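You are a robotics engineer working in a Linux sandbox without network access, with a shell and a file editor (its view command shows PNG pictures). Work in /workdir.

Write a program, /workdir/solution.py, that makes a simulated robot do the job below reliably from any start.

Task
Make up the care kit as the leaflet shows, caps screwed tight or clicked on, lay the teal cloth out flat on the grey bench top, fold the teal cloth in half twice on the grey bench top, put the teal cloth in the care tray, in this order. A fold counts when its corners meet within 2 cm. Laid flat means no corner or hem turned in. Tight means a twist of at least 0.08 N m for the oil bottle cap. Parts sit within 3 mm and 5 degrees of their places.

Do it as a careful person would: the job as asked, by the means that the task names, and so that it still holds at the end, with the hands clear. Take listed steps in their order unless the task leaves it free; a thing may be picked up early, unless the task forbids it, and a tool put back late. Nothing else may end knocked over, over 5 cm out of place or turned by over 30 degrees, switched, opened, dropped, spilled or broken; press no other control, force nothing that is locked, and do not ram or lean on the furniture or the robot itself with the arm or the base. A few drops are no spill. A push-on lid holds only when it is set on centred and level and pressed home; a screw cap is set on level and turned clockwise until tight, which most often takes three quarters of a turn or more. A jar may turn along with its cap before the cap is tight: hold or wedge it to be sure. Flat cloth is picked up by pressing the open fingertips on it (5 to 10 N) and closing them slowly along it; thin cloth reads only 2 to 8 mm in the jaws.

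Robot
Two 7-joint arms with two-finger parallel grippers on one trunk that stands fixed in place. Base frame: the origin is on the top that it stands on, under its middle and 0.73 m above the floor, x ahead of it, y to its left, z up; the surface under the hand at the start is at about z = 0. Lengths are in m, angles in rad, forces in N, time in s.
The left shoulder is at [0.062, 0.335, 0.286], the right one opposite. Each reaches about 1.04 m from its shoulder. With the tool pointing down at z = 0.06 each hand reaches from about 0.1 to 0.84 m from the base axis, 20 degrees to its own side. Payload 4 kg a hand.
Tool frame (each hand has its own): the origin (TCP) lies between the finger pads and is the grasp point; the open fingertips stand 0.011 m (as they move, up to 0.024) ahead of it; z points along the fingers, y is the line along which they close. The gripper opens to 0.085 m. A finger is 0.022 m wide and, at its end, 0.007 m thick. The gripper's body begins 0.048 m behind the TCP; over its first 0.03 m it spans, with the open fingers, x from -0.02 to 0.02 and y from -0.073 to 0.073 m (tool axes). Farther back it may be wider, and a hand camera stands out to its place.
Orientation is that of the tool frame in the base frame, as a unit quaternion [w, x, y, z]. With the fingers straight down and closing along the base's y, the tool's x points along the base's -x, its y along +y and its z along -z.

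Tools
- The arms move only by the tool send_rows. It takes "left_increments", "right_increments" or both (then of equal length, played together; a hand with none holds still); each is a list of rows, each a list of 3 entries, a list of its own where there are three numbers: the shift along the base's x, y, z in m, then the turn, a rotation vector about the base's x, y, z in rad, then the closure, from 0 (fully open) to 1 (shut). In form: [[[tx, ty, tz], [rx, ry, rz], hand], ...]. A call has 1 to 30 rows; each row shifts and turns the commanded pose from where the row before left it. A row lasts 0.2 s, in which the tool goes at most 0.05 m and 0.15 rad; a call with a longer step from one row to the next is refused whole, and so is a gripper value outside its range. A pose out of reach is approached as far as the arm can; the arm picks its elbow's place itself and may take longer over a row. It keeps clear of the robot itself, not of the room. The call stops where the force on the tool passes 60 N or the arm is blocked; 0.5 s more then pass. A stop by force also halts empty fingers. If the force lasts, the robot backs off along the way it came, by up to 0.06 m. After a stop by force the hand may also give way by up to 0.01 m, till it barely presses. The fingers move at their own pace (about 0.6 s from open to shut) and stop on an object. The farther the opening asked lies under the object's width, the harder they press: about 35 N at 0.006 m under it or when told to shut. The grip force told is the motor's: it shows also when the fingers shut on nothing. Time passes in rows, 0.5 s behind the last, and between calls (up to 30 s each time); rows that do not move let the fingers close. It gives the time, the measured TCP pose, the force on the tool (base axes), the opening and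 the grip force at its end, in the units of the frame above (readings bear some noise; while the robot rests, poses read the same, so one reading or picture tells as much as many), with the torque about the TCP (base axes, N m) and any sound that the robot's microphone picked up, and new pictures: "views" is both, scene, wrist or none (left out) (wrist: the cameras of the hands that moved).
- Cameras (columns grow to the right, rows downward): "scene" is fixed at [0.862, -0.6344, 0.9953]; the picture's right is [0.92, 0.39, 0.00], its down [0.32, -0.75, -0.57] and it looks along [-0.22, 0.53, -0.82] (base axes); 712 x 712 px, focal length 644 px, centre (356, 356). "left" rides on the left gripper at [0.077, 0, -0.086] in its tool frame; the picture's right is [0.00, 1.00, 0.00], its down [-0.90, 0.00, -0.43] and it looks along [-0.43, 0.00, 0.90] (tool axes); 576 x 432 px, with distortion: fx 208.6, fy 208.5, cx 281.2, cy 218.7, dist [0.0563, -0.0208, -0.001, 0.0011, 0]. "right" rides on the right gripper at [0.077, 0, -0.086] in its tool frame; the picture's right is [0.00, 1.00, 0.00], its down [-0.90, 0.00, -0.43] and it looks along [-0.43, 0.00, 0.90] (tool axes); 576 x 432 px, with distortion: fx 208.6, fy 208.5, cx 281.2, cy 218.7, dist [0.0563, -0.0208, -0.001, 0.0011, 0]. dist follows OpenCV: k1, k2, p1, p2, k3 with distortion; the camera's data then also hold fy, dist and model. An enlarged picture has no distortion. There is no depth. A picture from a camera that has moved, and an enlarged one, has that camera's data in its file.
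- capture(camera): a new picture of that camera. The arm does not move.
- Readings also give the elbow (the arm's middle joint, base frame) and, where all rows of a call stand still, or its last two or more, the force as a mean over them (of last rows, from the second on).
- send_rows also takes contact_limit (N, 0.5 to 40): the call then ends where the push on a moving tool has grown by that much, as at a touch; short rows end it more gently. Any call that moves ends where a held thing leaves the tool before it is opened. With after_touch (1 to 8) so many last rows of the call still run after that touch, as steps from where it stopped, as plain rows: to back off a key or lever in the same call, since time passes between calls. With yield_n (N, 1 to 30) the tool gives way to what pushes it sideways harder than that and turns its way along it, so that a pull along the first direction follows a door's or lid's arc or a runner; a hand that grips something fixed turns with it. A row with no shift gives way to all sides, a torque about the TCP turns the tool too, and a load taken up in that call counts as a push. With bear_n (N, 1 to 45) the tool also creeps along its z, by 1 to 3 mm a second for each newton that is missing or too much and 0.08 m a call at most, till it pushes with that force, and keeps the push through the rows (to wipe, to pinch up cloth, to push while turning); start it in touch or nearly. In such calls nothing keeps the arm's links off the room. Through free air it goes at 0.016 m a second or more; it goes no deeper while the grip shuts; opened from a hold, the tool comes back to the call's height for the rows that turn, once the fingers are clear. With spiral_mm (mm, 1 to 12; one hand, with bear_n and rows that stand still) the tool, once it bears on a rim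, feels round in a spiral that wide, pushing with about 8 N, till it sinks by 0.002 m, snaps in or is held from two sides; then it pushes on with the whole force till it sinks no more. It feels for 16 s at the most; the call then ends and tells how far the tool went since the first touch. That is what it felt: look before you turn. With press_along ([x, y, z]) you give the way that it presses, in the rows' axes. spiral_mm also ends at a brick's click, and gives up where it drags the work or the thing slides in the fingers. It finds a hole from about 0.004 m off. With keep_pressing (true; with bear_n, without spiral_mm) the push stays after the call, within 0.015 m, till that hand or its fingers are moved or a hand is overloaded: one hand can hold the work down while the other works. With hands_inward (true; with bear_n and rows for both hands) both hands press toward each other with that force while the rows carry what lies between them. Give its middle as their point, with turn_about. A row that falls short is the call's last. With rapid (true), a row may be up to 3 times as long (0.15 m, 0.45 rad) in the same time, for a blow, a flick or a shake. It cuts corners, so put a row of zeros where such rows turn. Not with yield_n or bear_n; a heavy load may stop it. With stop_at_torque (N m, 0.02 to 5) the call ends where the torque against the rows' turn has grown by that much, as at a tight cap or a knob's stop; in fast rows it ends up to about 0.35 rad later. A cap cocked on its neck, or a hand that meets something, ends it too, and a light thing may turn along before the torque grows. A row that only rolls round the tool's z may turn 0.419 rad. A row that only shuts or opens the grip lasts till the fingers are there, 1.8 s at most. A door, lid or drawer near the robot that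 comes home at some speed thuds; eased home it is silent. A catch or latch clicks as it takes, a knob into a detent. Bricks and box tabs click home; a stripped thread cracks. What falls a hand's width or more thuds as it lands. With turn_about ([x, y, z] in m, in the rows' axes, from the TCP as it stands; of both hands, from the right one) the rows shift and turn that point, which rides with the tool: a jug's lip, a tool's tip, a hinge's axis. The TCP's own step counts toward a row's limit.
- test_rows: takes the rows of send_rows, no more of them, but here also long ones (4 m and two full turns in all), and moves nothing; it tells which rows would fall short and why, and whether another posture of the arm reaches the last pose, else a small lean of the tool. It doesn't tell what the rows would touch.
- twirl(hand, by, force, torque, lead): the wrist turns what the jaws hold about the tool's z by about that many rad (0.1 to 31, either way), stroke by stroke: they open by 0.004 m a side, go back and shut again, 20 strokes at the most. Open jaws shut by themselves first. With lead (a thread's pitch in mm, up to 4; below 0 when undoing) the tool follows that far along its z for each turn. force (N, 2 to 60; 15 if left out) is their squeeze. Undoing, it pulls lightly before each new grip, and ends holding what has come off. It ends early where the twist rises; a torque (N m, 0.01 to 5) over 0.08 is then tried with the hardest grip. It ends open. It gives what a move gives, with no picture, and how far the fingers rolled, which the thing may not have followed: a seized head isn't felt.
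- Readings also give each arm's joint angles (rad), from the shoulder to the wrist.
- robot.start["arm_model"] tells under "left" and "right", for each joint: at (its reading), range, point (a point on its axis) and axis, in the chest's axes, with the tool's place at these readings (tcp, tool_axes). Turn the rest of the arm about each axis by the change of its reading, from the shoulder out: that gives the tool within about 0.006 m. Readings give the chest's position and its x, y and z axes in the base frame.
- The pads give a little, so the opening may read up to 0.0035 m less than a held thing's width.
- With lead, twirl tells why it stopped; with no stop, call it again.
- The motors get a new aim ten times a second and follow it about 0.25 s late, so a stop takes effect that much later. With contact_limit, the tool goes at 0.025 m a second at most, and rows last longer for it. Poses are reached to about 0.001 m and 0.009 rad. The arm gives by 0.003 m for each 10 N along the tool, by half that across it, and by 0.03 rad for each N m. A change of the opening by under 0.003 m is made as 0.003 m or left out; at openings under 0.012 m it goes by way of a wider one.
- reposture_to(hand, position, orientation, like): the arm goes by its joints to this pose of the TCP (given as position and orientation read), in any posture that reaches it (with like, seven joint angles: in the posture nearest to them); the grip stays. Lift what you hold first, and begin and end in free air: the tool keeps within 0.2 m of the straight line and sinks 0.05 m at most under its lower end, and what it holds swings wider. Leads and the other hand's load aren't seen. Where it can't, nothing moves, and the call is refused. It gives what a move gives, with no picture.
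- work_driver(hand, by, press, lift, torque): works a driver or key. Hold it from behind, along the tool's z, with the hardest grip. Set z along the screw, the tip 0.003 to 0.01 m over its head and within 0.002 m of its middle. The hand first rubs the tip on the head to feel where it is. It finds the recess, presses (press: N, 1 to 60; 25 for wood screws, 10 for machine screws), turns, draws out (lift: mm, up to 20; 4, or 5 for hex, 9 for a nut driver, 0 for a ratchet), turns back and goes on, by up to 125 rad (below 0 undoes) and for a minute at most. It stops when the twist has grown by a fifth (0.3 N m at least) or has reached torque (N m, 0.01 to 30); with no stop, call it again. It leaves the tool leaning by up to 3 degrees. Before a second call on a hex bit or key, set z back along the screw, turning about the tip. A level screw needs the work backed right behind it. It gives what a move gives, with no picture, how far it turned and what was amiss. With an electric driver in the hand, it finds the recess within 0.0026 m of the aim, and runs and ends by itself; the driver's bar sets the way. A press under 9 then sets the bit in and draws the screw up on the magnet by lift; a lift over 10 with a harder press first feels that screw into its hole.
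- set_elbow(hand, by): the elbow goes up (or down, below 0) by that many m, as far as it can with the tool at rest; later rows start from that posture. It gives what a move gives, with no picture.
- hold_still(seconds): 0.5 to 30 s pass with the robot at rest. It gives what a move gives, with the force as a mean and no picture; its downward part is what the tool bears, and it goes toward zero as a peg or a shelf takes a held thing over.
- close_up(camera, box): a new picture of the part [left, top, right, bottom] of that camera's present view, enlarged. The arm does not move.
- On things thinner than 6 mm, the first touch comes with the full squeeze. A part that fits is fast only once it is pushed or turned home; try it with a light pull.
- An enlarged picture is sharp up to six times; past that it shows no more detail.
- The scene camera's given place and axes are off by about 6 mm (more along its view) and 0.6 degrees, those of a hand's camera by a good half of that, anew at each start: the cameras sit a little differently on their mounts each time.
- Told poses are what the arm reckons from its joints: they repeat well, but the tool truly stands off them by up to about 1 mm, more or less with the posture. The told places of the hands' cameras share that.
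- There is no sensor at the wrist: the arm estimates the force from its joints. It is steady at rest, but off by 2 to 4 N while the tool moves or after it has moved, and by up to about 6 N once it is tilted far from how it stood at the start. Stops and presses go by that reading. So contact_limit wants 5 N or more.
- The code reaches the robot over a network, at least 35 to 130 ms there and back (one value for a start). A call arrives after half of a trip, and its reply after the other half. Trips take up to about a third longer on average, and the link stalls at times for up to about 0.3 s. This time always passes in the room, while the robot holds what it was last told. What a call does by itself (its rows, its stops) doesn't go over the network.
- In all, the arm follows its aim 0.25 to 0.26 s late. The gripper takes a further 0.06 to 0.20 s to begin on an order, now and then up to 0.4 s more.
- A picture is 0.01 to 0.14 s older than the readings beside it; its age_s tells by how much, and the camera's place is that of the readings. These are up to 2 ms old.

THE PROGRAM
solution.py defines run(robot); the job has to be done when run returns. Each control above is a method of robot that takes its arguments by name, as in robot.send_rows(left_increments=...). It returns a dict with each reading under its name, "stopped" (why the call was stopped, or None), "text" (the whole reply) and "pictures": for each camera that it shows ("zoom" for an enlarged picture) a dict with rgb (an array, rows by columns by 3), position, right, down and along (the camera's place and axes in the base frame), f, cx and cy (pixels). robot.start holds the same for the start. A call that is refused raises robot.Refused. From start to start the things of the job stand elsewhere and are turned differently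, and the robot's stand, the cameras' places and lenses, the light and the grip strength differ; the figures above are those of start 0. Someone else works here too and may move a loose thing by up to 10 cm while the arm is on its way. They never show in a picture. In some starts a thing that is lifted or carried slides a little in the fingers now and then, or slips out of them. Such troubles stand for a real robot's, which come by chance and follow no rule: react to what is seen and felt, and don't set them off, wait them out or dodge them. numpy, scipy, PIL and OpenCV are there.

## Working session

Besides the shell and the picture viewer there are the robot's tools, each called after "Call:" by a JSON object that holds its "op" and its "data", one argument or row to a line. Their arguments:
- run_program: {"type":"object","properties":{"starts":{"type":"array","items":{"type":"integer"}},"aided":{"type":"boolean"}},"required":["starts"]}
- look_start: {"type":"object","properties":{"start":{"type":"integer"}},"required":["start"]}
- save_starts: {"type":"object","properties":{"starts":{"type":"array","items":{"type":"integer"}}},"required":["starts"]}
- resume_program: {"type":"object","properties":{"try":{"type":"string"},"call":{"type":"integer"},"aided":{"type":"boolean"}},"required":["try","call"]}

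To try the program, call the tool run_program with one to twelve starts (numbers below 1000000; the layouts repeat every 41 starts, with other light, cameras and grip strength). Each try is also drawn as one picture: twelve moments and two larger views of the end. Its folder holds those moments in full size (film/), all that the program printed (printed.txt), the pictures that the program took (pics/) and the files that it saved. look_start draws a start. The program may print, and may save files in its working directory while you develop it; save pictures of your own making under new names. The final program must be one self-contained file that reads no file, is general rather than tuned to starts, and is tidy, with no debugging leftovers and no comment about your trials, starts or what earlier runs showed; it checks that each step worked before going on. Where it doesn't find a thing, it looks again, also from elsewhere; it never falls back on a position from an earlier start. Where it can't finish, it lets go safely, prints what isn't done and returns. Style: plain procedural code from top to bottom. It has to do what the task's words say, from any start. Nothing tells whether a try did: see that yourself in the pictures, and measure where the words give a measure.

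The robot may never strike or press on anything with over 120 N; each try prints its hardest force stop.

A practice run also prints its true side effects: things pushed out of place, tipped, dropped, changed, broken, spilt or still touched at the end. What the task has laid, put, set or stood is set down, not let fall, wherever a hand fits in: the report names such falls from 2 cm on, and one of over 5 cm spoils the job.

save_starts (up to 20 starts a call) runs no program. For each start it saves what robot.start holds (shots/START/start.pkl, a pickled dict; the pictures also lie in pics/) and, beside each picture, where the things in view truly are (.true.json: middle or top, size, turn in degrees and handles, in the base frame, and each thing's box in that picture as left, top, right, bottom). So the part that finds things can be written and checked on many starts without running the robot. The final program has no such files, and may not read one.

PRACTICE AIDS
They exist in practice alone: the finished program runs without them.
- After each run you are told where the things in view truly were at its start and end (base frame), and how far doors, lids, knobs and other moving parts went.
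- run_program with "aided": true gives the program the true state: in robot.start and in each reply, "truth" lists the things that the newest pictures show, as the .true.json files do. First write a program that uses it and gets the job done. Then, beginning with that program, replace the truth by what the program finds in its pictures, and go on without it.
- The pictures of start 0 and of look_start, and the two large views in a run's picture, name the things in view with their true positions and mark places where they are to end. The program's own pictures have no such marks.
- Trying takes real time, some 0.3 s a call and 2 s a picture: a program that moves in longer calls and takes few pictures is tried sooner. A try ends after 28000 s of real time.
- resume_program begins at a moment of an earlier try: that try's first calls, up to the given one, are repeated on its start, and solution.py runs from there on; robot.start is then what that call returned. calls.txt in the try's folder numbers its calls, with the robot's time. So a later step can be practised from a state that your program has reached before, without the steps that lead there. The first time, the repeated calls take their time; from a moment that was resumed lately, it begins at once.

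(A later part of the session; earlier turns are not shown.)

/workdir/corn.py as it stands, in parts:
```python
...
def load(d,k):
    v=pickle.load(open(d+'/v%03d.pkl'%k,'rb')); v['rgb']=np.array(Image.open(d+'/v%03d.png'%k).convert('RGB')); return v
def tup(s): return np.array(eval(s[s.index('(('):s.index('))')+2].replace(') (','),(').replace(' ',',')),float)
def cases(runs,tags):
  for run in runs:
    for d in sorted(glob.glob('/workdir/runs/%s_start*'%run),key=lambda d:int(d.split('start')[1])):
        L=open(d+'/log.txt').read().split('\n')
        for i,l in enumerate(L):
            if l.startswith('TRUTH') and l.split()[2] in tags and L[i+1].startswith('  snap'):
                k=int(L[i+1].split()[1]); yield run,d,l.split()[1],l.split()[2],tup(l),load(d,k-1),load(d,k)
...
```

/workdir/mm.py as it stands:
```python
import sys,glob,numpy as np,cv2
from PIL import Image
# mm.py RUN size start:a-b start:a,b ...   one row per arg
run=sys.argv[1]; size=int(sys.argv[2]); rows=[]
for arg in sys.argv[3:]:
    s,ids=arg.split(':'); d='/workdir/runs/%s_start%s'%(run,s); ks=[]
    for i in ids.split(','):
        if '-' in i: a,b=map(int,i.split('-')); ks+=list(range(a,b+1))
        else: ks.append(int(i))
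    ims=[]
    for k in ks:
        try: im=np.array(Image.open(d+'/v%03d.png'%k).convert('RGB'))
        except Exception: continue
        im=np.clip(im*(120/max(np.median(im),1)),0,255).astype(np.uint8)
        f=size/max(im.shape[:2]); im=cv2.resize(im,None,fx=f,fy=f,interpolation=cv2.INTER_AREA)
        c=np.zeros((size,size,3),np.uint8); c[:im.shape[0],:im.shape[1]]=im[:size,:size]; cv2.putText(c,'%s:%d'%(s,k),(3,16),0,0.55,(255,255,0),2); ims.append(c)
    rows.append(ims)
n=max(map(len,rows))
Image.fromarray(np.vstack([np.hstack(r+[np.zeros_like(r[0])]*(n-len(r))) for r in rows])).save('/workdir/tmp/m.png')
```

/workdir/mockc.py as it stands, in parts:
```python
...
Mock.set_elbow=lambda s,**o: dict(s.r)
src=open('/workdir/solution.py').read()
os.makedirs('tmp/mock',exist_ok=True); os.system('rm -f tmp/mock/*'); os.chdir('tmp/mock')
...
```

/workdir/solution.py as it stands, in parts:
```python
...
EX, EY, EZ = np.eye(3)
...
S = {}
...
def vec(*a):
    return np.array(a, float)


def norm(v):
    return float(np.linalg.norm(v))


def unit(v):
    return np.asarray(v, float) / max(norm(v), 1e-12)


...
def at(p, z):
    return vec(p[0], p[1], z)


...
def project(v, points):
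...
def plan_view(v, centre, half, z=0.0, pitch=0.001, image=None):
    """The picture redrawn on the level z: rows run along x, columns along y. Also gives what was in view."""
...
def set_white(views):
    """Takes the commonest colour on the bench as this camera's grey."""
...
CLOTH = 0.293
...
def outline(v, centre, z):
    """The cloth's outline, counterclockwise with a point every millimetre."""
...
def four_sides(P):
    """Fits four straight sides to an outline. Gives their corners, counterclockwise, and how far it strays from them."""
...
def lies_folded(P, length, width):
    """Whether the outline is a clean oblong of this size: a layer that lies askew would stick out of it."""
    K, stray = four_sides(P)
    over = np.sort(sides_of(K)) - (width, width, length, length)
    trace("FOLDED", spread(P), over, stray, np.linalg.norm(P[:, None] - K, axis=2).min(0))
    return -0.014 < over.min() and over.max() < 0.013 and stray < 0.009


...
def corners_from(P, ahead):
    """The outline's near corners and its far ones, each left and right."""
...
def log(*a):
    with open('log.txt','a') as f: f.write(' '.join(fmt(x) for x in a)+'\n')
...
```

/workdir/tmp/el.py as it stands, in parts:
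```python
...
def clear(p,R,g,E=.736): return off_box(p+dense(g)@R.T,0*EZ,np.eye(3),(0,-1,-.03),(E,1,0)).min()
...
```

View /workdir/tmp/m.png

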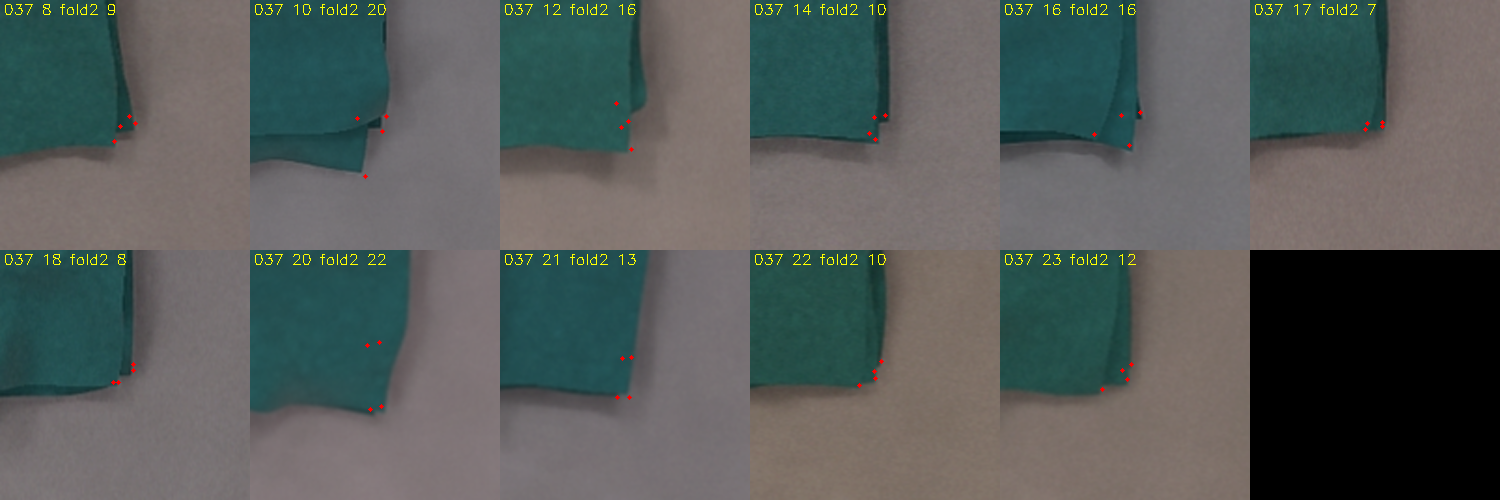

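```bash
cd /workdir && grep -n "def tinted" -A14 src/*.py; grep -n "def set_white" -A14 src/*.py; cat > ver.py <<'EOF'
import sys,re,pickle,glob,numpy as np,cv2
sys.argv=[sys.argv[0]]+sys.argv[1:]
from PIL import Image
exec(open('/workdir/solution.py').read())
def trace(*a): pass
def load(d,k):
    v=pickle.load(open(d+'/v%03d.pkl'%k,'rb')); v['rgb']=np.array(Image.open(d+'/v%03d.png'%k).convert('RGB')); return v
def tup(s): return np.array(eval(s[s.index('(('):s.index('))')+2].replace(') (','),(').replace(' ',',')),float)
def arrs(l): return [np.array(eval(m)) for m in re.findall(r'\[\[.*?\]\]',l)]
f=lambda a:' '.join('%4d'%x for x in np.round(1000*np.ravel(a)))
rows=[]
for run in sys.argv[1:]:
  for d in sorted(glob.glob('/workdir/runs/%s_start*'%run),key=lambda d:int(d.split('start')[1])):
    L=open(d+'/log.txt').read().split('\n'); S.clear(); S.update(left={},right={},scene={}); set_white([load(d,k) for k in (1,2,3,4)])
    near=edge=None
    for i,l in enumerate(L):
        if l.startswith('  snap'): k=int(l.split()[1])
        if l.startswith('EDGE'): edge=arrs(l); near=None
        if l.startswith('NEAR'): near=arrs(l)[0]
        if l.startswith('TRUTH') and l.split()[2] in('fold1','fold2') and near is not None:
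            C=tup(l); tag=l.split()[2]
            P=outline(load(d,k),vec(.55,-.05,0),0.003)
            n,fa=corners_from(P,EX); ln=np.linalg.norm(edge[0]-edge[1],axis=1)
            if tag=='fold1':
                o=np.argsort(-C[:,1]); e=[norm(C[o[0]]-C[o[1]]),norm(C[o[2]]-C[o[3]])]; e2=[norm((C[o[0]]-C[o[1]])[:2]),norm((C[o[2]]-C[o[3]])[:2])]
            else:
                e=[0,max(norm(a-b) for a in C for b in C)]; e2=[0,max(norm((a-b)[:2]) for a in C for b in C)]
            K,stray=four_sides(P); Kr=np.roll(K,2-np.argmax((K+np.roll(K,1,0))@EX),0); Kf=Kr[[2,1]]
            u=unit((fa-n).sum(0))
            depth=(Kf-near)@u
            print(run,d.split('start')[1].rjust(2),tag,'true3d',f(e),'xy',f(e2),'| beyond',f((near-n)[:,:2]*[[1,-1],[1,1]]),'| short',f(2*depth-ln),'| side',f((Kf-n)@u*2-ln),'len',f(ln),'stray',f(stray))
EOF
python3 ver.py 036 037 | sort -k3,3 -s
```

```text
src/b_things.py:101:def tinted(v, name):
src/b_things.py-102-    """Where the picture shows the colour of a thing."""
src/b_things.py-103-    if "tints" not in v:
src/b_things.py-104-        r, light, b = np.moveaxis(np.log((smooth(v) + 2) / S[v["camera"]]["white"]), -1, 0)
src/b_things.py-105-        red, blue = r - light, b - light
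src/b_things.py-106-        around = cv2.medianBlur(np.ascontiguousarray(v["rgb"][..., 1]), int(0.1 * min(v["f"], 1200)) * 2 + 1)
src/b_things.py-107-        amber = red > np.minimum(0.11 - 0.55 * np.minimum(blue, 0), 0.44)
src/b_things.py-108-        yellow = (blue < -0.1 - 1.7 * red) & (blue < -0.35) & (red > 0.03) & (red < 0.32)
src/b_things.py-109-        gold = yellow & (blue < -0.9 + 0.5 * np.maximum(light - 0.4, 0))
src/b_things.py-110-        v["tints"] = {
src/b_things.py-111-            OIL: amber, TIN: yellow & ~gold & (light > 0), LID: yellow,
src/b_things.py-112-            SOAP: (abs(red) < 0.06) & (abs(blue + 0.02) < 0.07) & (smooth(v)[..., 1] > 1.17 * around) & (light > 0.12),
src/b_things.py-113-            OIL_CAP: (red < -0.17) & (blue < -0.13) & (blue < 0.35 * red), SOAP_CAP: (blue > 0.3) & (red < -0.15),
src/b_things.py-114-            "tray": (red > 0.1) & (blue < -0.15) & ~amber & ~yellow,
src/b_things.py-115-            "board": (red < -0.09) & (red > -0.27) & (blue > 0.08) & (blue < 0.26),
src/b_things.py:91:def set_white(views):
src/b_things.py-92-    """Takes the commonest colour on the bench as this camera's grey."""
src/b_things.py-93-    plans = [plan_view(v, vec(0.55, v["p"][1], 0), 0.17, pitch=0.004, image=smooth(v) + 2) for v in views]
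src/b_things.py-94-    colours = np.vstack([flat[seen] for flat, seen in plans])
src/b_things.py-95-    warmth = np.log(colours[:, 0] / colours[:, 2])
src/b_things.py-96-    counts, bounds = np.histogram(warmth, 200, (-1, 1))
src/b_things.py-97-    common = bounds[np.argmax(ndimage.gaussian_filter1d(counts * 1.0, 1.5))] + 0.005
src/b_things.py-98-    S[views[0]["camera"]]["white"] = np.median(colours[abs(warmth - common) < 0.04], 0)
src/b_things.py-99-
src/b_things.py-100-
src/b_things.py-101-def tinted(v, name):
src/b_things.py-102-    """Where the picture shows the colour of a thing."""
src/b_things.py-103-    if "tints" not in v:
src/b_things.py-104-        r, light, b = np.moveaxis(np.log((smooth(v) + 2) / S[v["camera"]]["white"]), -1, 0)
src/b_things.py-105-        red, blue = r - light, b - light
036  4 fold1 true3d    9    9 xy    9    8 | beyond    0    1   -1   -3 | short    5   -3 | side    6   -5 len  289  289 stray    6
036  6 fold1 true3d   18   13 xy   18   12 | beyond    9   -1    3    5 | short   -4   -1 | side   14    6 len  286  288 stray    4
036  7 fold1 true3d   17    6 xy   14    6 | beyond    4    2    0    3 | short  -13   -3 | side   -4   -3 len  286  290 stray    5
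036  9 fold1 true3d    4    3 xy    4    3 | beyond    6    1    1   -5 | short  -16   -7 | side   -5   -5 len  291  297 stray    3
036 11 fold1 true3d   18   19 xy   18   19 | beyond   13    1    4    0 | short  -19    2 | side    7   10 len  293  291 stray    5
036 12 fold1 true3d   11    5 xy   11    5 | beyond    5    2    2   -2 | short   -1   -5 | side    8   -1 len  292  288 stray    6
036 13 fold1 true3d   20    9 xy   20    9 | beyond    9    0    6    3 | short   -6  -12 | side   13    0 len  291  288 stray    6
036 19 fold1 true3d   23   16 xy   23   13 | beyond   14   -2    3    3 | short  -19   -5 | side    9    2 len  293  290 stray    6
036 25 fold1 true3d   17    9 xy   16    9 | beyond   14    2    3    0 | short  -22   -6 | side    7    1 len  295  289 stray    4
036 29 fold1 true3d    6    5 xy    6    5 | beyond    5    1    0   -3 | short   -2   -4 | side    8   -4 len  289  288 stray    5
037  8 fold1 true3d   18   15 xy    8    9 | beyond    6   10    4   -4 | short  -10   -5 | side    2    2 len  287  289 stray    5
037 10 fold1 true3d   10    6 xy   10    6 | beyond    5    2   -6   -3 | short   -7    8 | side    3   -6 len  287  292 stray    4
037 12 fold1 true3d    6   20 xy    2   16 | beyond    4    4    1   -6 | short   -6    1 | side    2    3 len  294  287 stray    3
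037 14 fold1 true3d    5    8 xy    4    2 | beyond    0    0    2    4 | short   -1   -2 | side   -1    3 len  291  293 stray    4
037 16 fold1 true3d    7   10 xy    6    9 | beyond    7    1   12   -3 | short   -8  -16 | side    6    8 len  287  289 stray    6
037 17 fold1 true3d    7    8 xy    6    3 | beyond    4    2    2    3 | short  -13    0 | side   -6    4 len  292  292 stray    3
037 18 fold1 true3d   10    6 xy   10    5 | beyond   -1    8    2   -3 | short    0    6 | side   -3   10 len  289  288 stray    6
037 20 fold1 true3d    3    5 xy    3    5 | beyond   11    1    0   -6 | short  -17  -11 | side    5  -12 len  284  291 stray    4
037 21 fold1 true3d    5   17 xy    4   13 | beyond    2    5   -2    4 | short  -10    0 | side   -5   -3 len  292  293 stray    3
037 22 fold1 true3d    4    4 xy    4    4 | beyond   -1    3    2   -1 | short   -4    3 | side   -6    6 len  289  289 stray    4
037 23 fold1 true3d    5   10 xy    5   10 | beyond    3    5    7   -6 | short   -8   -9 | side   -3    4 len  291  294 stray    4
036  4 fold2 true3d    0   25 xy    0   24 | beyond    9   -1    9    2 | short  -27  -19 | side   -9   -1 len  299  297 stray    7
036  6 fold2 true3d    0   23 xy    0   23 | beyond    5   18   10   -8 | short  -31  -28 | side  -21   -8 len  297  288 stray    5
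036  7 fold2 true3d    0   12 xy    0    6 | beyond    4    1    6   -8 | short  -17   -3 | side   -8    9 len  295  287 stray    3
036  9 fold2 true3d    0   14 xy    0   13 | beyond    6    2    0    2 | short  -23   -6 | side  -11   -6 len  301  298 stray    3
036 11 fold2 true3d    0  125 xy    0  122 | beyond   -3   21    4   -4 | short    0  -17 | side   -7   -8 len  306  289 stray    4
036 12 fold2 true3d    0   19 xy    0   18 | beyond   -8   32   23  -30 | short  -18  -70 | side  -24  -15 len  295  285 stray    8
036 13 fold2 true3d    0   23 xy    0   23 | beyond   -1    5    1    5 | short  -14   -2 | side  -16    0 len  305  295 stray    2
036 19 fold2 true3d    0   32 xy    0   32 | beyond   -6   10    2    1 | short   -3   -7 | side  -16   -3 len  300  284 stray    8
036 25 fold2 true3d    0   21 xy    0   21 | beyond   -4   15    6  -11 | short   -9  -23 | side  -19  -11 len  306  293 stray    4
036 29 fold2 true3d    0   13 xy    0   13 | beyond    4   31   20  -31 | short  -15  -40 | side   -4    3 len  299  292 stray    4
037  8 fold2 true3d    0   10 xy    0    9 | beyond   15    1   -4   -1 | short  -23   -6 | side    7  -14 len  295  293 stray    3
037 10 fold2 true3d    0   21 xy    0   21 | beyond   15  -10   13   -5 | short  -27   -7 | side    4   18 len  301  297 stray    6
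037 12 fold2 true3d    0   17 xy    0   13 | beyond    7   -4    6   -5 | short  -18   -5 | side   -4    6 len  295  292 stray    4
037 14 fold2 true3d    0   10 xy    0    7 | beyond    7    2    7   -3 | short  -10   -5 | side    4    9 len  297  291 stray    3
037 16 fold2 true3d    0   17 xy    0   16 | beyond    8    2    9    2 | short  -13   -6 | side    3   13 len  302  289 stray    5
037 17 fold2 true3d    0    8 xy    0    6 | beyond   11   -7   -1    5 | short  -14   -2 | side    9   -3 len  298  291 stray    3
037 18 fold2 true3d    0    8 xy    0    8 | beyond    8   -2    1    1 | short  -13  -13 | side    4  -11 len  301  288 stray    3
037 20 fold2 true3d    0   22 xy    0   22 | beyond   16  -14   18    0 | short  -33  -29 | side    1    7 len  295  291 stray    7
037 21 fold2 true3d    0   14 xy    0   14 | beyond   -3    2   12    2 | short  -24  -21 | side  -29    3 len  294  294 stray   11
037 22 fold2 true3d    0   10 xy    0   10 | beyond    9   -1    3   -1 | short  -15   -4 | side    3    2 len  298  292 stray    3
037 23 fold2 true3d    0   12 xy    0   12 | beyond   10    0    6   -1 | short  -26  -13 | side   -6   -1 len  302  288 stray    3
```

```bash
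cd /workdir && args=""; python3 - <<'EOF'
import glob,re,numpy as np,cv2
from PIL import Image
ims=[]
for s in (8,10,12,14,16,17,22,23):
    d='/workdir/runs/037_start%d'%s; L=open(d+'/log.txt').read().split('\n')
    for i,l in enumerate(L):
        if l.startswith('TRUTH') and l.split()[2]=='end':
            k=int(L[i+2].split()[1]); im=np.array(Image.open(d+'/v%03d.png'%k).convert('RGB')); im=cv2.resize(im,(480,480),interpolation=cv2.INTER_AREA)
            im=np.clip(im*(110/np.median(im)),0,255).astype(np.uint8); cv2.putText(im,str(s),(5,25),0,0.9,(255,255,0),2); ims.append(im)
Image.fromarray(np.vstack([np.hstack(ims[:4]),np.hstack(ims[4:8])])).save('/workdir/tmp/m.png')
EOF
```

```text
(no output)
```

View /workdir/tmp/m.png

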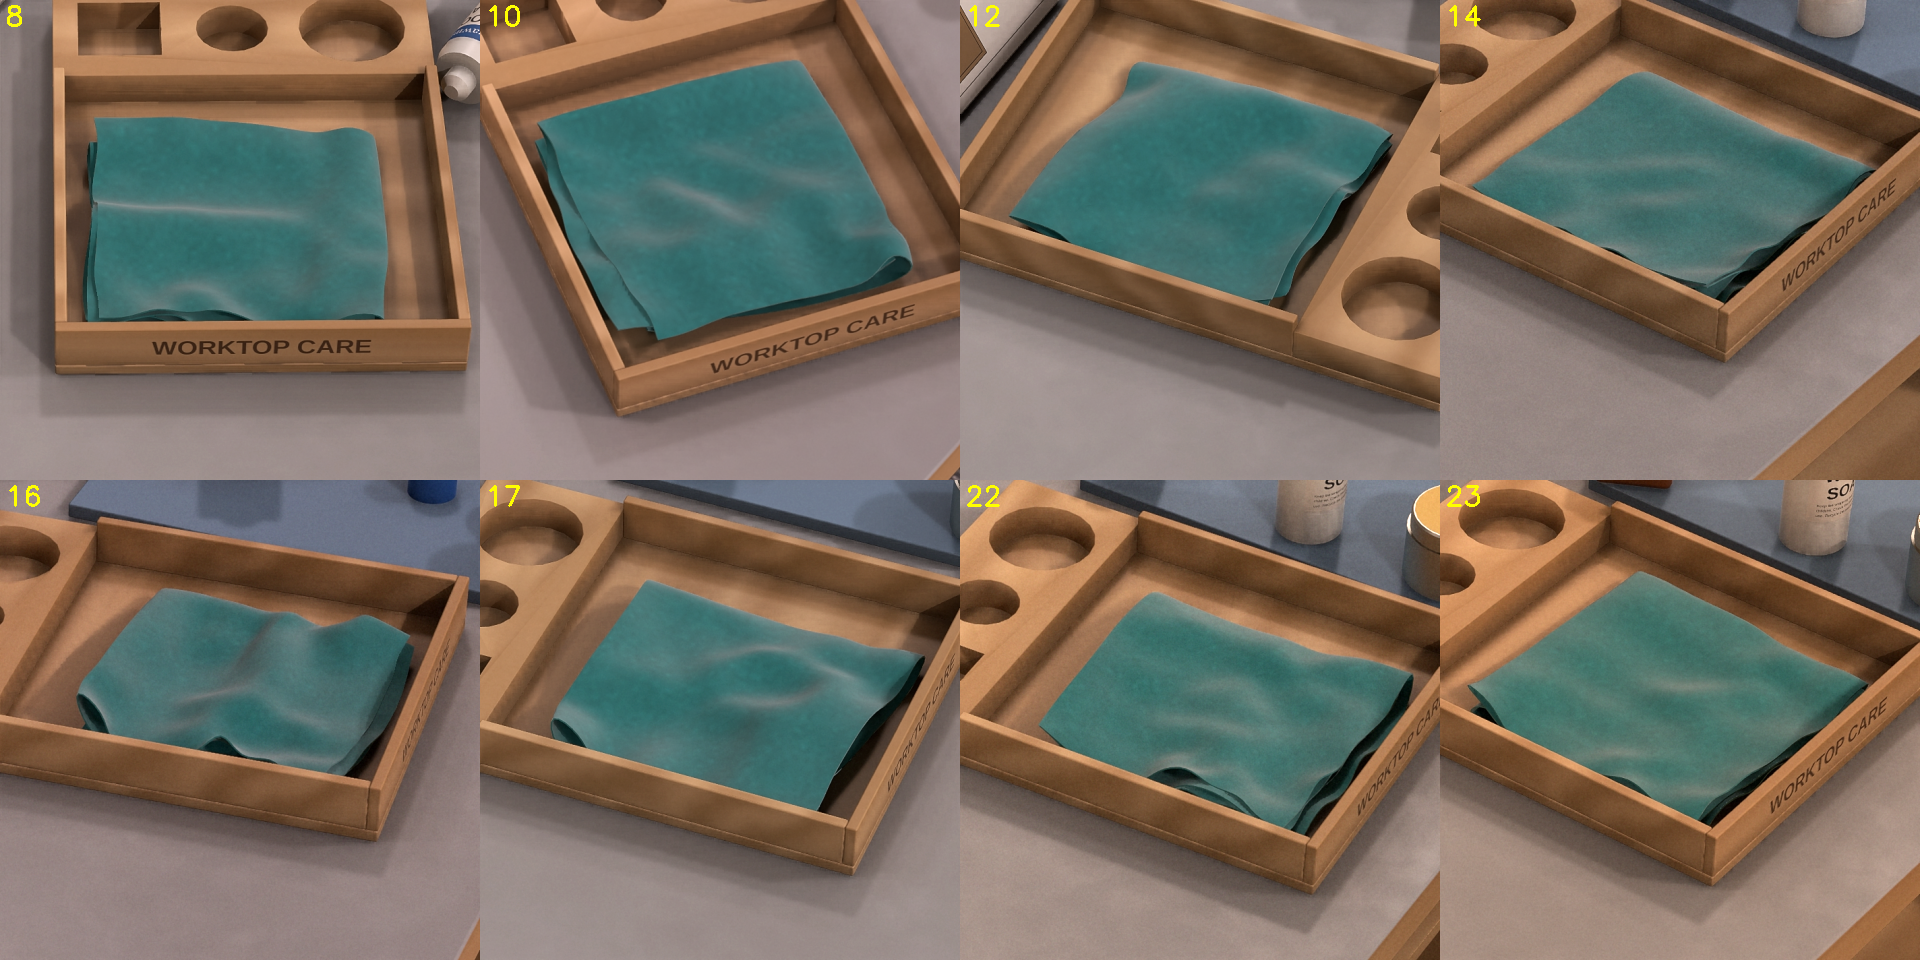

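```bash
cd /workdir && cat > tmp/jumps.py <<'EOF'
import glob,pickle,numpy as np,sys,re
for run in sys.argv[1:]:
  for d in sorted(glob.glob('/workdir/runs/%s_start*'%run),key=lambda d:int(d.split('start')[1])):
    last=None
    L=open(d+'/log.txt').read().split('\n')
    for f in sorted(glob.glob(d+'/v*.pkl')):
        t=pickle.load(open(f,'rb'))['truth'].get('care tray')
        if not t: continue
        c=np.array(t['centre'])
        if last is not None and np.linalg.norm(c-last[0])>0.003:
            k=int(f[-7:-4]); i=[i for i,l in enumerate(L) if l.startswith('  snap %d '%k)][0]
            ctx=[' '.join(l.split()[:3])[:22] for l in L[max(0,i-14):i+3] if l.startswith(('TRUTH','STAGE','CLAMP','SLIDE','STROKE'))]
            print(run,d.split('start')[1],k,np.round(1000*(c-last[0])),t['yaw']-last[1],ctx)
        last=c,t['yaw']
EOF
python3 tmp/jumps.py 029 031 032 033 034 035 036 037; sed -n 1,305p src/b_things.py | sed -n 115,235p
```

```text
032 3 29 [-4.  5.  0.] -2.0 ['STAGE under 24', 'STAGE clamped 25', 'STAGE hang 28', 'STAGE laid 29']
035 1 43 [3. 1. 0.] 0.0 ['STAGE clamped 40', 'STAGE hang 41', 'STAGE laid 42', 'TRUTH 1 end']
037 10 52 [  1. -24.   0.] -4.0 ['STAGE hang 50', 'STAGE laid 51', 'TRUTH 10 end']
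            "board": (red < -0.09) & (red > -0.27) & (blue > 0.08) & (blue < 0.26),
            "cloth": (red < -0.24) & (abs(blue) < 0.26) & (blue > 0.35 * red) & (blue < -0.4 * red) & (light > -2.3)}
    return v["tints"][name].astype(np.float32)


def rectangle(views, name, z):
    """The middle of the largest patch of a colour at the height z, and the heading of its long sides."""
    plans = [plan_view(v, vec(0.55, 0.35, 0), 0.42, z, 0.002, tinted(v, name)) for v in views]
    share = sum(flat for flat, _ in plans) / np.maximum(sum(seen * 1.0 for _, seen in plans), 1)
    mask = cv2.morphologyEx((share > 0.55).astype(np.uint8), cv2.MORPH_OPEN, np.ones((3, 3), np.uint8))
    mask[:100], mask[310:] = 0, 0
    mask = cv2.morphologyEx(mask, cv2.MORPH_CLOSE, np.ones((9, 9), np.uint8))
    contours, _ = cv2.findContours(mask, cv2.RETR_EXTERNAL, cv2.CHAIN_APPROX_NONE)
    if not contours:
        return None
    middle, (a, b), angle = cv2.minAreaRect(np.ascontiguousarray(max(contours, key=cv2.contourArea)[..., ::-1]))
    return vec(0.131, -0.069, 0) + 0.002 * at(middle, 0), np.radians(angle + 90 * (b > a))


def fit_tray(c, R, views, mount=None):
    return fit(tray_edges, c, R, views, (0.004, 0.003, 0.002, 0.002, 0.001, 0.0005), (0.02, 0.02, 0.001, 1e-4, 1e-4, 0.1), mount=mount)


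def keep_tray(c, R, seen, mount, camera="left"):
    """Takes a fit of the tray as its place if enough of its edges were seen."""
    trace("TRAY", c, bearing(R[:, 0]), seen, mount)
    if seen > 0.5:
        S["tray"] = c, rot(EZ * bearing(R[:, 0]))
        S["things"].update({name: seat_of(name) for name in S["placed"]})
        if mount is not None:
            S[camera]["mount"] = mount
    return seen > 0.5


def find_tray(views, mount=None):
    """Fits the tray's outline to its colour, then its edges; with mount, the camera's place on the hand too."""
    rough = rectangle(views, "tray", 0.025)
    if rough is None:
        return False
    tries = []
    for k in range(4):
        c, R, _, moved = fit(lambda c, R, v: silhouette(TRAY_PIECES, c, R, v), rough[0], rot(EZ * (rough[1] + k * np.pi / 2)), views,
                             (0.02, 0.012, 0.006, 0.004), (0.02, 0.02, 0.001, 1e-4, 1e-4, 0.1), lambda v: 30 * tinted(v, "tray"), mount)
        tries.append(fit_tray(at(c, 0), R, views, moved))
    return keep_tray(*max(tries, key=lambda t: t[2]))


def seat_of(name):
    """The pose of a part in its place."""
    c, R = S["tray"]
    base = CLOSES.get(name, name)
    return c + R @ POCKET[base] + EZ * (HEIGHT[base] - SUNK[name] if name in CLOSES else 0), R


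def likely_places(views, name, count):
    """The places where the views agree best on a patch of the part's colour."""
    middle = min(0.38, np.mean([v["p"][1] for v in views]))
    points = np.stack(np.meshgrid(np.arange(0.345, 0.765, 0.005), np.arange(-0.38, 0.38, 0.005) + middle,
                                  np.arange(0.01, 0.125, 0.008), indexing="ij"), -1).reshape(-1, 3)
    votes, voters = np.zeros(len(points)), np.zeros(len(points))
    for v in views:
        mask = tinted(v, name)
        for other, (c, R) in S["things"].items():
            if other != name:
                cv2.fillConvexPoly(mask, hull_in(v, c + np.vstack(PIECES[other]) @ R.T)[1].round().astype(np.int32), 0)
        size = 0.5 * RADIUS[name] * v["f"] / (v["p"][2] - 0.03)
        uv = project(v, points)
        inside = in_picture(v, uv) & ((points - v["p"]) @ v["R"][:, 2] > 0.05)
        column, row = uv[inside].round().astype(int).T
        votes[inside] += np.sqrt(np.maximum(cv2.GaussianBlur(mask, (0, 0), size), 0))[row, column]
        voters += inside
    votes, places = votes / np.maximum(voters, len(views) - 0.5), []
    while len(places) < count and votes.max() > 0.3:
        places.append(points[votes.argmax()])
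        votes[np.linalg.norm((points - places[-1]) * (1, 1, 0.4), axis=1) < 0.035] = 0
    return places


def yellowness(v):
    return 60 * (smooth(v) / S[v["camera"]]["white"]) @ vec(1, 0, -1).astype(np.float32)


def colour_fit(name, c, R, views):
    """How much more of the part's colour lies just inside its outline than just outside."""
    gains = []
    for v in views:
        P, normals = edges_of(name)(c, R, v)
        uv = project(v, c + P @ R.T)
        keep = in_picture(v, uv)
        if keep.sum() > 5:
            across = np.array([-0.002, 0.002])[:, None] * v["f"] / norm(c - v["p"])
            gains.append(sample(tinted(v, name), uv[keep, None] + across * normals[keep, None]) @ (1, -1))
    return float(np.concatenate(gains).mean()) if gains else 0.0


def fit_part(name, c, R, views, reaches, loose=(0.01, 0.01, 0.01, 0.3, 0.3, 0.4), above=-1.0):
    """Gives the fitted pose and its merit: over 1 for a clear fit, under 0.6 for a false one."""
    loose = [*loose[:5], loose[5] if name == OIL else 1e-4]
    c, R, seen, _ = fit(edges_of(name, above), c, R, views, reaches, loose, yellowness if name == TIN else smooth)
    return c, R, seen + 0.5 * colour_fit(name, c, R, views)


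def in_compartment(p):
    q = (p - S["tray"][0]) @ S["tray"][1]
    return abs(q[0]) < 0.093 and -0.129 < q[1] < 0.059


def settled(name, c, R, views):
    """A part that stands all but upright on the bench, the board or the tray's floor stands just so."""
    floor = S["tray"][0][2] + (0.006 if in_compartment(c) else 0.008 * (c[2] > 0.004))
    if R[2, 2] < np.cos(0.085) or abs(c[2] - floor) > 0.002:
        return c, R
    c = at(middle_of(name, c, R), floor)
    return fit_part(name, c, frame(EZ, R[:, 1]), views, (0.002, 0.001, 0.001), (0.01, 0.01, 1e-4, 1e-3, 1e-3, 0.4))[:2]


def colours_on(name, points, normals, v):
    """The logarithms of the colours at points of a part's surface, and how squarely each is seen."""
    facing = ((v["p"] - points) * normals).sum(1) / np.linalg.norm(v["p"] - points, axis=1)
    uv = project(v, points)
    others = {n: pose for n, pose in S["things"].items() if n != name and norm(middle_of(n, *pose) - v["p"]) < norm(points[0] - v["p"])}
```

```bash
cd /workdir && grep -n -A22 "^WAYSIN" runs/037_start10/log.txt | sed -E 's/q7 [-0-9.]* el [0-9.]*//g' | cut -c1-330 | head -24; python3 mm.py 037 500 10:50-53
```

```text
298:WAYSIN ((-1.0681 (0.65 0.65) -0.4638 0.003 0.0707 0.0) (-0.9681 (0.65 0.55) -0.4638 0.003 0.0609 0.0))
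299-  mv t=473.0 w=1578 (l 17 [0.622, 0.0533, 0.2672] e [-2.5, -1.6, -2.5] gap 0.0031 8.4 F [-1.3, -7.6, -0.8]  ) (r 17 [0.6243, -0.0938, 0.2665] e [-2.2, 5.0, -3.2] gap 0.0029 41.4 F [-2.1, 5.0, -4.3]  )
300-  mv t=478.5 w=1613 (l 20 [0.5312, 0.3783, 0.201] e [-0.6, 1.3, -0.2] gap 0.0031 8.7 F [-4.6, -5.5, 0.8]  ) (r 20 [0.4681, 0.2404, 0.2021] e [3.2, -2.8, 0.9] gap 0.0029 41.7 F [1.0, 6.0, -0.8]  )
301-  snap 50 scene
302-STAGE hang 50 ((472 244 210) (480 261 205) (482 263 196) (478 257 193)) (8 9 13 19 22 26)
303-  mv t=481.6 w=1650 (l 12 [0.651, 0.3156, 0.0392] e [-0.3, 1.4, 0.0] gap 0.0036 9.4 F [-4.7, -5.9, 1.1]  ) (r 12 [0.587, 0.1853, 0.0405] e [-0.2, 0.3, 1.4] gap 0.0029 41.4 F [2.7, 4.7, -0.9]  )
304-  snap 51 scene
305-STAGE laid 51 ((595 181 43) (609 189 32) (606 194 23) (598 194 25)) (8 11 14 20 22 26)
306-  mv t=486.4 w=1691 (l 20 [0.6742, 0.3719, 0.1363] e [-0.7, 1.5, -6.3] gap 0.0304 0.1 F [1.0, 0.3, -0.2]  ) (r 20 [0.5862, 0.1848, 0.0437] e [30.1, 52.1, -98.9] gap 0.0289 0.1 F [-1.7, 1.2, 5.1]  OFF)
307-  mv t=488.8 w=1704 (l 18 [0.6735, 0.3709, 0.1452] e [150.6, 97.6, -190.9] gap 0.0848 0.1 F [-0.3, -0.3, -0.5]  OFF) (r 18 [0.5856, 0.1816, 0.0756] e [165.6, 631.6, -204.4] gap 0.0853 0.0 F [-1.5, -2.0, -2.2]  OFF)
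308-  mv t=492.6 w=1713 (r 15 [0.4505, -0.4506, 0.3311] e [0.5, -0.6, 1.1] gap 0.0853 0.0 F [-2.0, -1.4, -2.5]  )
309-  mv t=496.1 w=1719 (l 7 [0.4506, 0.4502, 0.3296] e [0.6, 0.2, -0.4] gap 0.0848 0.1 F [-1.2, 0.4, 1.7]  )
310-  mv t=496.9 w=1720 (r 1 [0.4504, -0.4506, 0.3311] e [0.4, -0.6, 1.1] gap 0.0853 0.1 F [-1.6, -1.3, -2.5]  )
311-  mv t=499.1 w=1723 (l 4 [0.5225, 0.274, 0.336] e [-0.4, 0.7, -0.1] gap 0.0848 0.1 F [-0.5, 0.8, 1.5]  ) (r 4 [0.4207, -0.4498, 0.2811] e [0.7, 0.2, 1.1] gap 0.0853 0.1 F [-0.2, -0.8, -3.5]  )
312-  snap 52 left
313-TRUTH 10 end A0.25 0.25 0.032 pairs [3.0, 7.0, 10.0, 17.0, 18.0, 22.0] ((0.585 0.136 0.024) (0.599 0.15 0.014) (0.592 0.15 0.016) (0.589 0.151 0.017))
314-  snap 53 left
315-  snap 54 scene
316-FOLDED 0.2461 [-0.012, -0.0056, 0.004, 0.0101] 0.0031 [0.0038, 0.0009, 0.0023, 0.0027]
317-  mv t=501.9 w=1732 (l 8 [0.5051, -0.0494, 0.3358] e [-0.8, 0.6, -0.3] gap 0.0848 0.0 F [0.9, 1.7, 0.2]  ) (r 8 [0.4207, -0.4498, 0.2812] e [0.7, 0.2, 1.2] gap 0.0853 0.1 F [1.0, -3.5, -3.0]  )
318-  snap 55 left
319-  mv t=504.9 w=1737 (l 7 [0.5232, 0.2362, 0.3358] e [0.3, 0.0, -0.3] gap 0.0848 0.0 F [0.6, 1.6, 0.7]  ) (r 7 [0.4214, -0.4497, 0.2806] e [1.4, 0.3, 0.6] gap 0.0853 0.1 F [0.9, -2.2, -0.5]  )
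320-  snap 56 left
```

View /workdir/tmp/m.png

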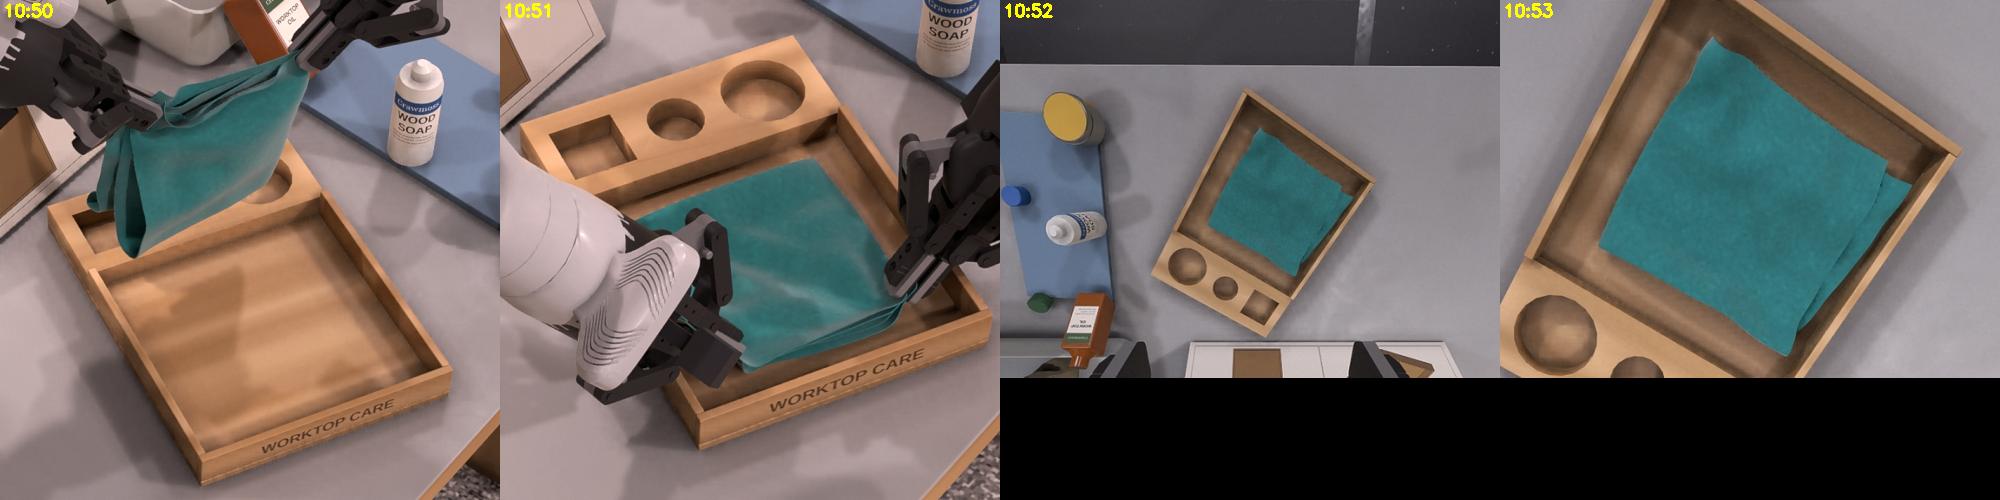

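```bash
cd /workdir && cat > inner.py <<'EOF'
import sys,re,pickle,glob,numpy as np,cv2
from PIL import Image
exec(open('/workdir/solution.py').read())
def trace(*a): pass
def load(d,k):
    v=pickle.load(open(d+'/v%03d.pkl'%k,'rb')); v['rgb']=np.array(Image.open(d+'/v%03d.png'%k).convert('RGB')); return v
def tup(s): return np.array(eval(s[s.index('(('):s.index('))')+2].replace(') (','),(').replace(' ',',')),float)
out=[]
for run in sys.argv[1:]:
  for d in sorted(glob.glob('/workdir/runs/%s_start*'%run),key=lambda d:int(d.split('start')[1])):
    if not os.path.exists(d+'/v004.pkl'): continue
    L=open(d+'/log.txt').read().split('\n'); S.clear(); S.update(left={},right={},scene={}); set_white([load(d,k) for k in (1,2,3,4)])
    for i,l in enumerate(L):
        if l.startswith('  snap'): k=int(l.split()[1])
        if l.startswith('TRUTH') and l.split()[2] in('fold1','fold2','end') :
            C=tup(l); tag=l.split()[2]; z=0.012 if tag=='end' else 0.003
            P=outline(load(d,k),vec(.55,0.05,0),z)
            if P is None: continue
            v=load(d,k+1) if L[i+1].startswith('  snap') and 'left' in L[i+1] else load(d,k)
            ds=np.sort([norm(C[a]-C[b]) for a in range(4) for b in range(a)])
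            if tag=='fold1': o=np.argsort(-C[:,1]); e=max(norm(C[o[0]]-C[o[1]]),norm(C[o[2]]-C[o[3]]))
            else: e=ds[-1]
            ok=lies_folded(P,CLOTH if tag=='fold1' else CLOTH/2,CLOTH/2)
            out.append((run,d.split('start')[1],tag,e,ok,P,v,z,C))
pickle.dump(out,open('tmp/inner.pkl','wb'))
for o in out: print(o[:3],int(1000*o[3]),o[4],round(o[6]['f']))
EOF
python3 inner.py 033 034 035 036 037 | awk '{printf "%s; ", $0} END{print ""}' | tr -d "',()"
```

```text
033 0 fold1 285 False 461; 033 0 fold1 292 False 456; 033 0 fold1 39 False 417; 033 0 fold2 174 False 745; 033 0 end 182 False 681; 033 1 fold1 285 False 463; 033 1 fold1 285 False 463; 033 2 fold1 37 False 417; 033 2 fold2 36 False 729; 033 2 end 103 False 668; 033 3 fold1 292 False 456; 033 8 fold1 290 False 414; 033 9 fold1 295 False 462; 033 9 fold1 288 False 459; 033 9 fold1 295 False 458; 033 13 fold1 287 False 420; 033 13 fold1 290 False 420; 033 15 fold1 276 False 458; 033 19 fold1 278 False 430; 033 25 fold1 291 False 456; 034 0 fold1 290 False 411; 034 1 fold1 18 True 426; 034 2 fold1 17 True 422; 034 7 fold1 28 True 426; 034 8 fold1 25 True 465; 034 8 fold2 31 False 752; 034 8 end 158 False 669; 034 11 fold1 23 True 428; 034 11 fold2 288 False 614; 034 13 fold1 16 True 445; 034 13 fold2 19 True 745; 034 13 end 175 False 686; 034 19 fold1 10 True 432; 034 19 fold2 289 False 632; 035 0 fold1 13 True 439; 035 0 fold2 18 True 723; 035 0 end 20 False 686; 035 1 fold1 33 False 428; 035 1 fold2 148 False 718; 035 1 end 156 False 713; 035 2 fold1 13 True 439; 035 2 fold2 16 True 733; 035 2 end 17 True 690; 035 3 fold1 13 True 424; 035 3 fold2 21 True 728; 035 3 end 20 False 657; 035 7 fold1 19 True 439; 035 7 fold2 29 True 744; 035 7 end 119 False 708; 035 8 fold1 5 True 442; 035 8 fold2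 17 True 748; 035 8 end 13 True 714; 035 9 fold1 25 True 437; 035 9 fold2 18 True 744; 035 9 end 27 True 672; 035 11 fold1 24 True 441; 035 11 fold2 32 True 723; 035 11 end 149 False 694; 035 15 fold1 16 True 428; 035 15 fold2 20 True 723; 035 15 end 24 True 673; 036 4 fold1 9 True 428; 036 4 fold2 24 True 728; 036 4 end 84 False 680; 036 6 fold1 18 True 432; 036 6 fold2 23 True 722; 036 6 end 33 True 669; 036 7 fold1 16 True 430; 036 7 fold2 12 True 728; 036 7 end 10 False 709; 036 9 fold1 4 True 435; 036 9 fold2 13 True 743; 036 9 end 29 True 676; 036 11 fold1 19 True 433; 036 11 fold2 124 False 723; 036 11 end 147 False 723; 036 12 fold1 11 True 432; 036 12 fold2 18 True 738; 036 12 end 15 True 704; 036 13 fold1 20 True 430; 036 13 fold2 23 True 728; 036 13 end 30 True 708; 036 19 fold1 22 True 428; 036 19 fold2 31 True 723; 036 19 end 44 False 661; 036 25 fold1 17 True 433; 036 25 fold2 21 True 728; 036 25 end 36 False 681; 036 29 fold1 6 True 428; 036 29 fold2 13 True 733; 036 29 end 24 False 704; 037 8 fold1 17 True 442; 037 8 fold2 9 True 742; 037 8 end 10 True 723; 037 10 fold1 10 True 428; 037 10 fold2 20 True 728; 037 10 end 22 True 719; 037 12 fold1 19 True 432; 037 12 fold2 16 True 733; 037 12 end 19 True 708; 037 14 fold1 8 True 430; 037 14 fold2 10 True 733; 037 14 end 17 True 694; 037 16 fold1 9 True 433; 037 16 fold2 16 True 733; 037 16 end 12 True 699; 037 17 fold1 7 True 437; 037 17 fold2 7 True 733; 037 17 end 7 True 708; 037 18 fold1 10 True 432; 037 18 fold2 8 True 739; 037 20 fold1 5 True 434; 037 20 fold2 22 True 744; 037 20 end 185 False 708; 037 21 fold1 16 True 430; 037 21 fold2 13 False 723; 037 22 fold1 4 True 430; 037 22 fold2 10 True 733; 037 22 end 12 True 681; 037 23 fold1 10 True 432; 037 23 fold2 12 True 733; 037 23 end 9 True 709; 
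```

```bash
cd /workdir && cat > inner2.py <<'EOF'
import sys,pickle,numpy as np,cv2
from PIL import Image
exec(open('/workdir/solution.py').read())
out=pickle.load(open('tmp/inner.pkl','rb')); ims=[]
for run,s,tag,e,ok,P,v,z,C in sorted(out,key=lambda o:o[3]):
    if tag not in sys.argv[1].split(',') or e>0.05 or run<'035': continue
    c=P.mean(0); half=0.1; img,_=plan_view(v,c,half,z,0.0005); g=np.log(img[...,1].astype(np.float32)+2)
    K=four_sides(P)[0]; k=np.argmin(np.linalg.norm(K-C.mean(0)*(1,1,0),axis=1))
    u=unit(K[k-1]-K[k]); w=unit(K[(k+1)%4]-K[k]); t=np.arange(-0.012,0.088,0.0005)
    pts=at(K[k],z)+t[:,None,None]*u+t[None,:,None]*w; uv=project(v,pts).astype(np.float32)
    g=np.log(cv2.remap(v['rgb'][...,1].astype(np.float32),uv[...,0],uv[...,1],cv2.INTER_CUBIC).clip(1)+2)
    g-=np.median(g[80:,80:]); im=np.clip(128+g*350,0,255).astype(np.uint8); im=cv2.cvtColor(im,cv2.COLOR_GRAY2RGB)
    for p in C:
        a,b=np.linalg.lstsq(np.column_stack([u,w])[:2],(p-K[k])[:2],rcond=None)[0]; cv2.circle(im,(int((b+.012)/.0005),int((a+.012)/.0005)),2,(255,0,0),-1)
    cv2.putText(im,'%s %s %s %d %s'%(run,s,tag,1000*e,'' if ok else 'X'),(3,195),0,0.45,(255,255,0),1); ims.append(im)
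while len(ims)%10: ims.append(0*ims[0])
Image.fromarray(np.vstack([np.hstack(ims[i:i+10]) for i in range(0,len(ims),10)])).save('/workdir/tmp/m.png')
EOF
python3 inner2.py fold2,end
```

```text
(no output)
```

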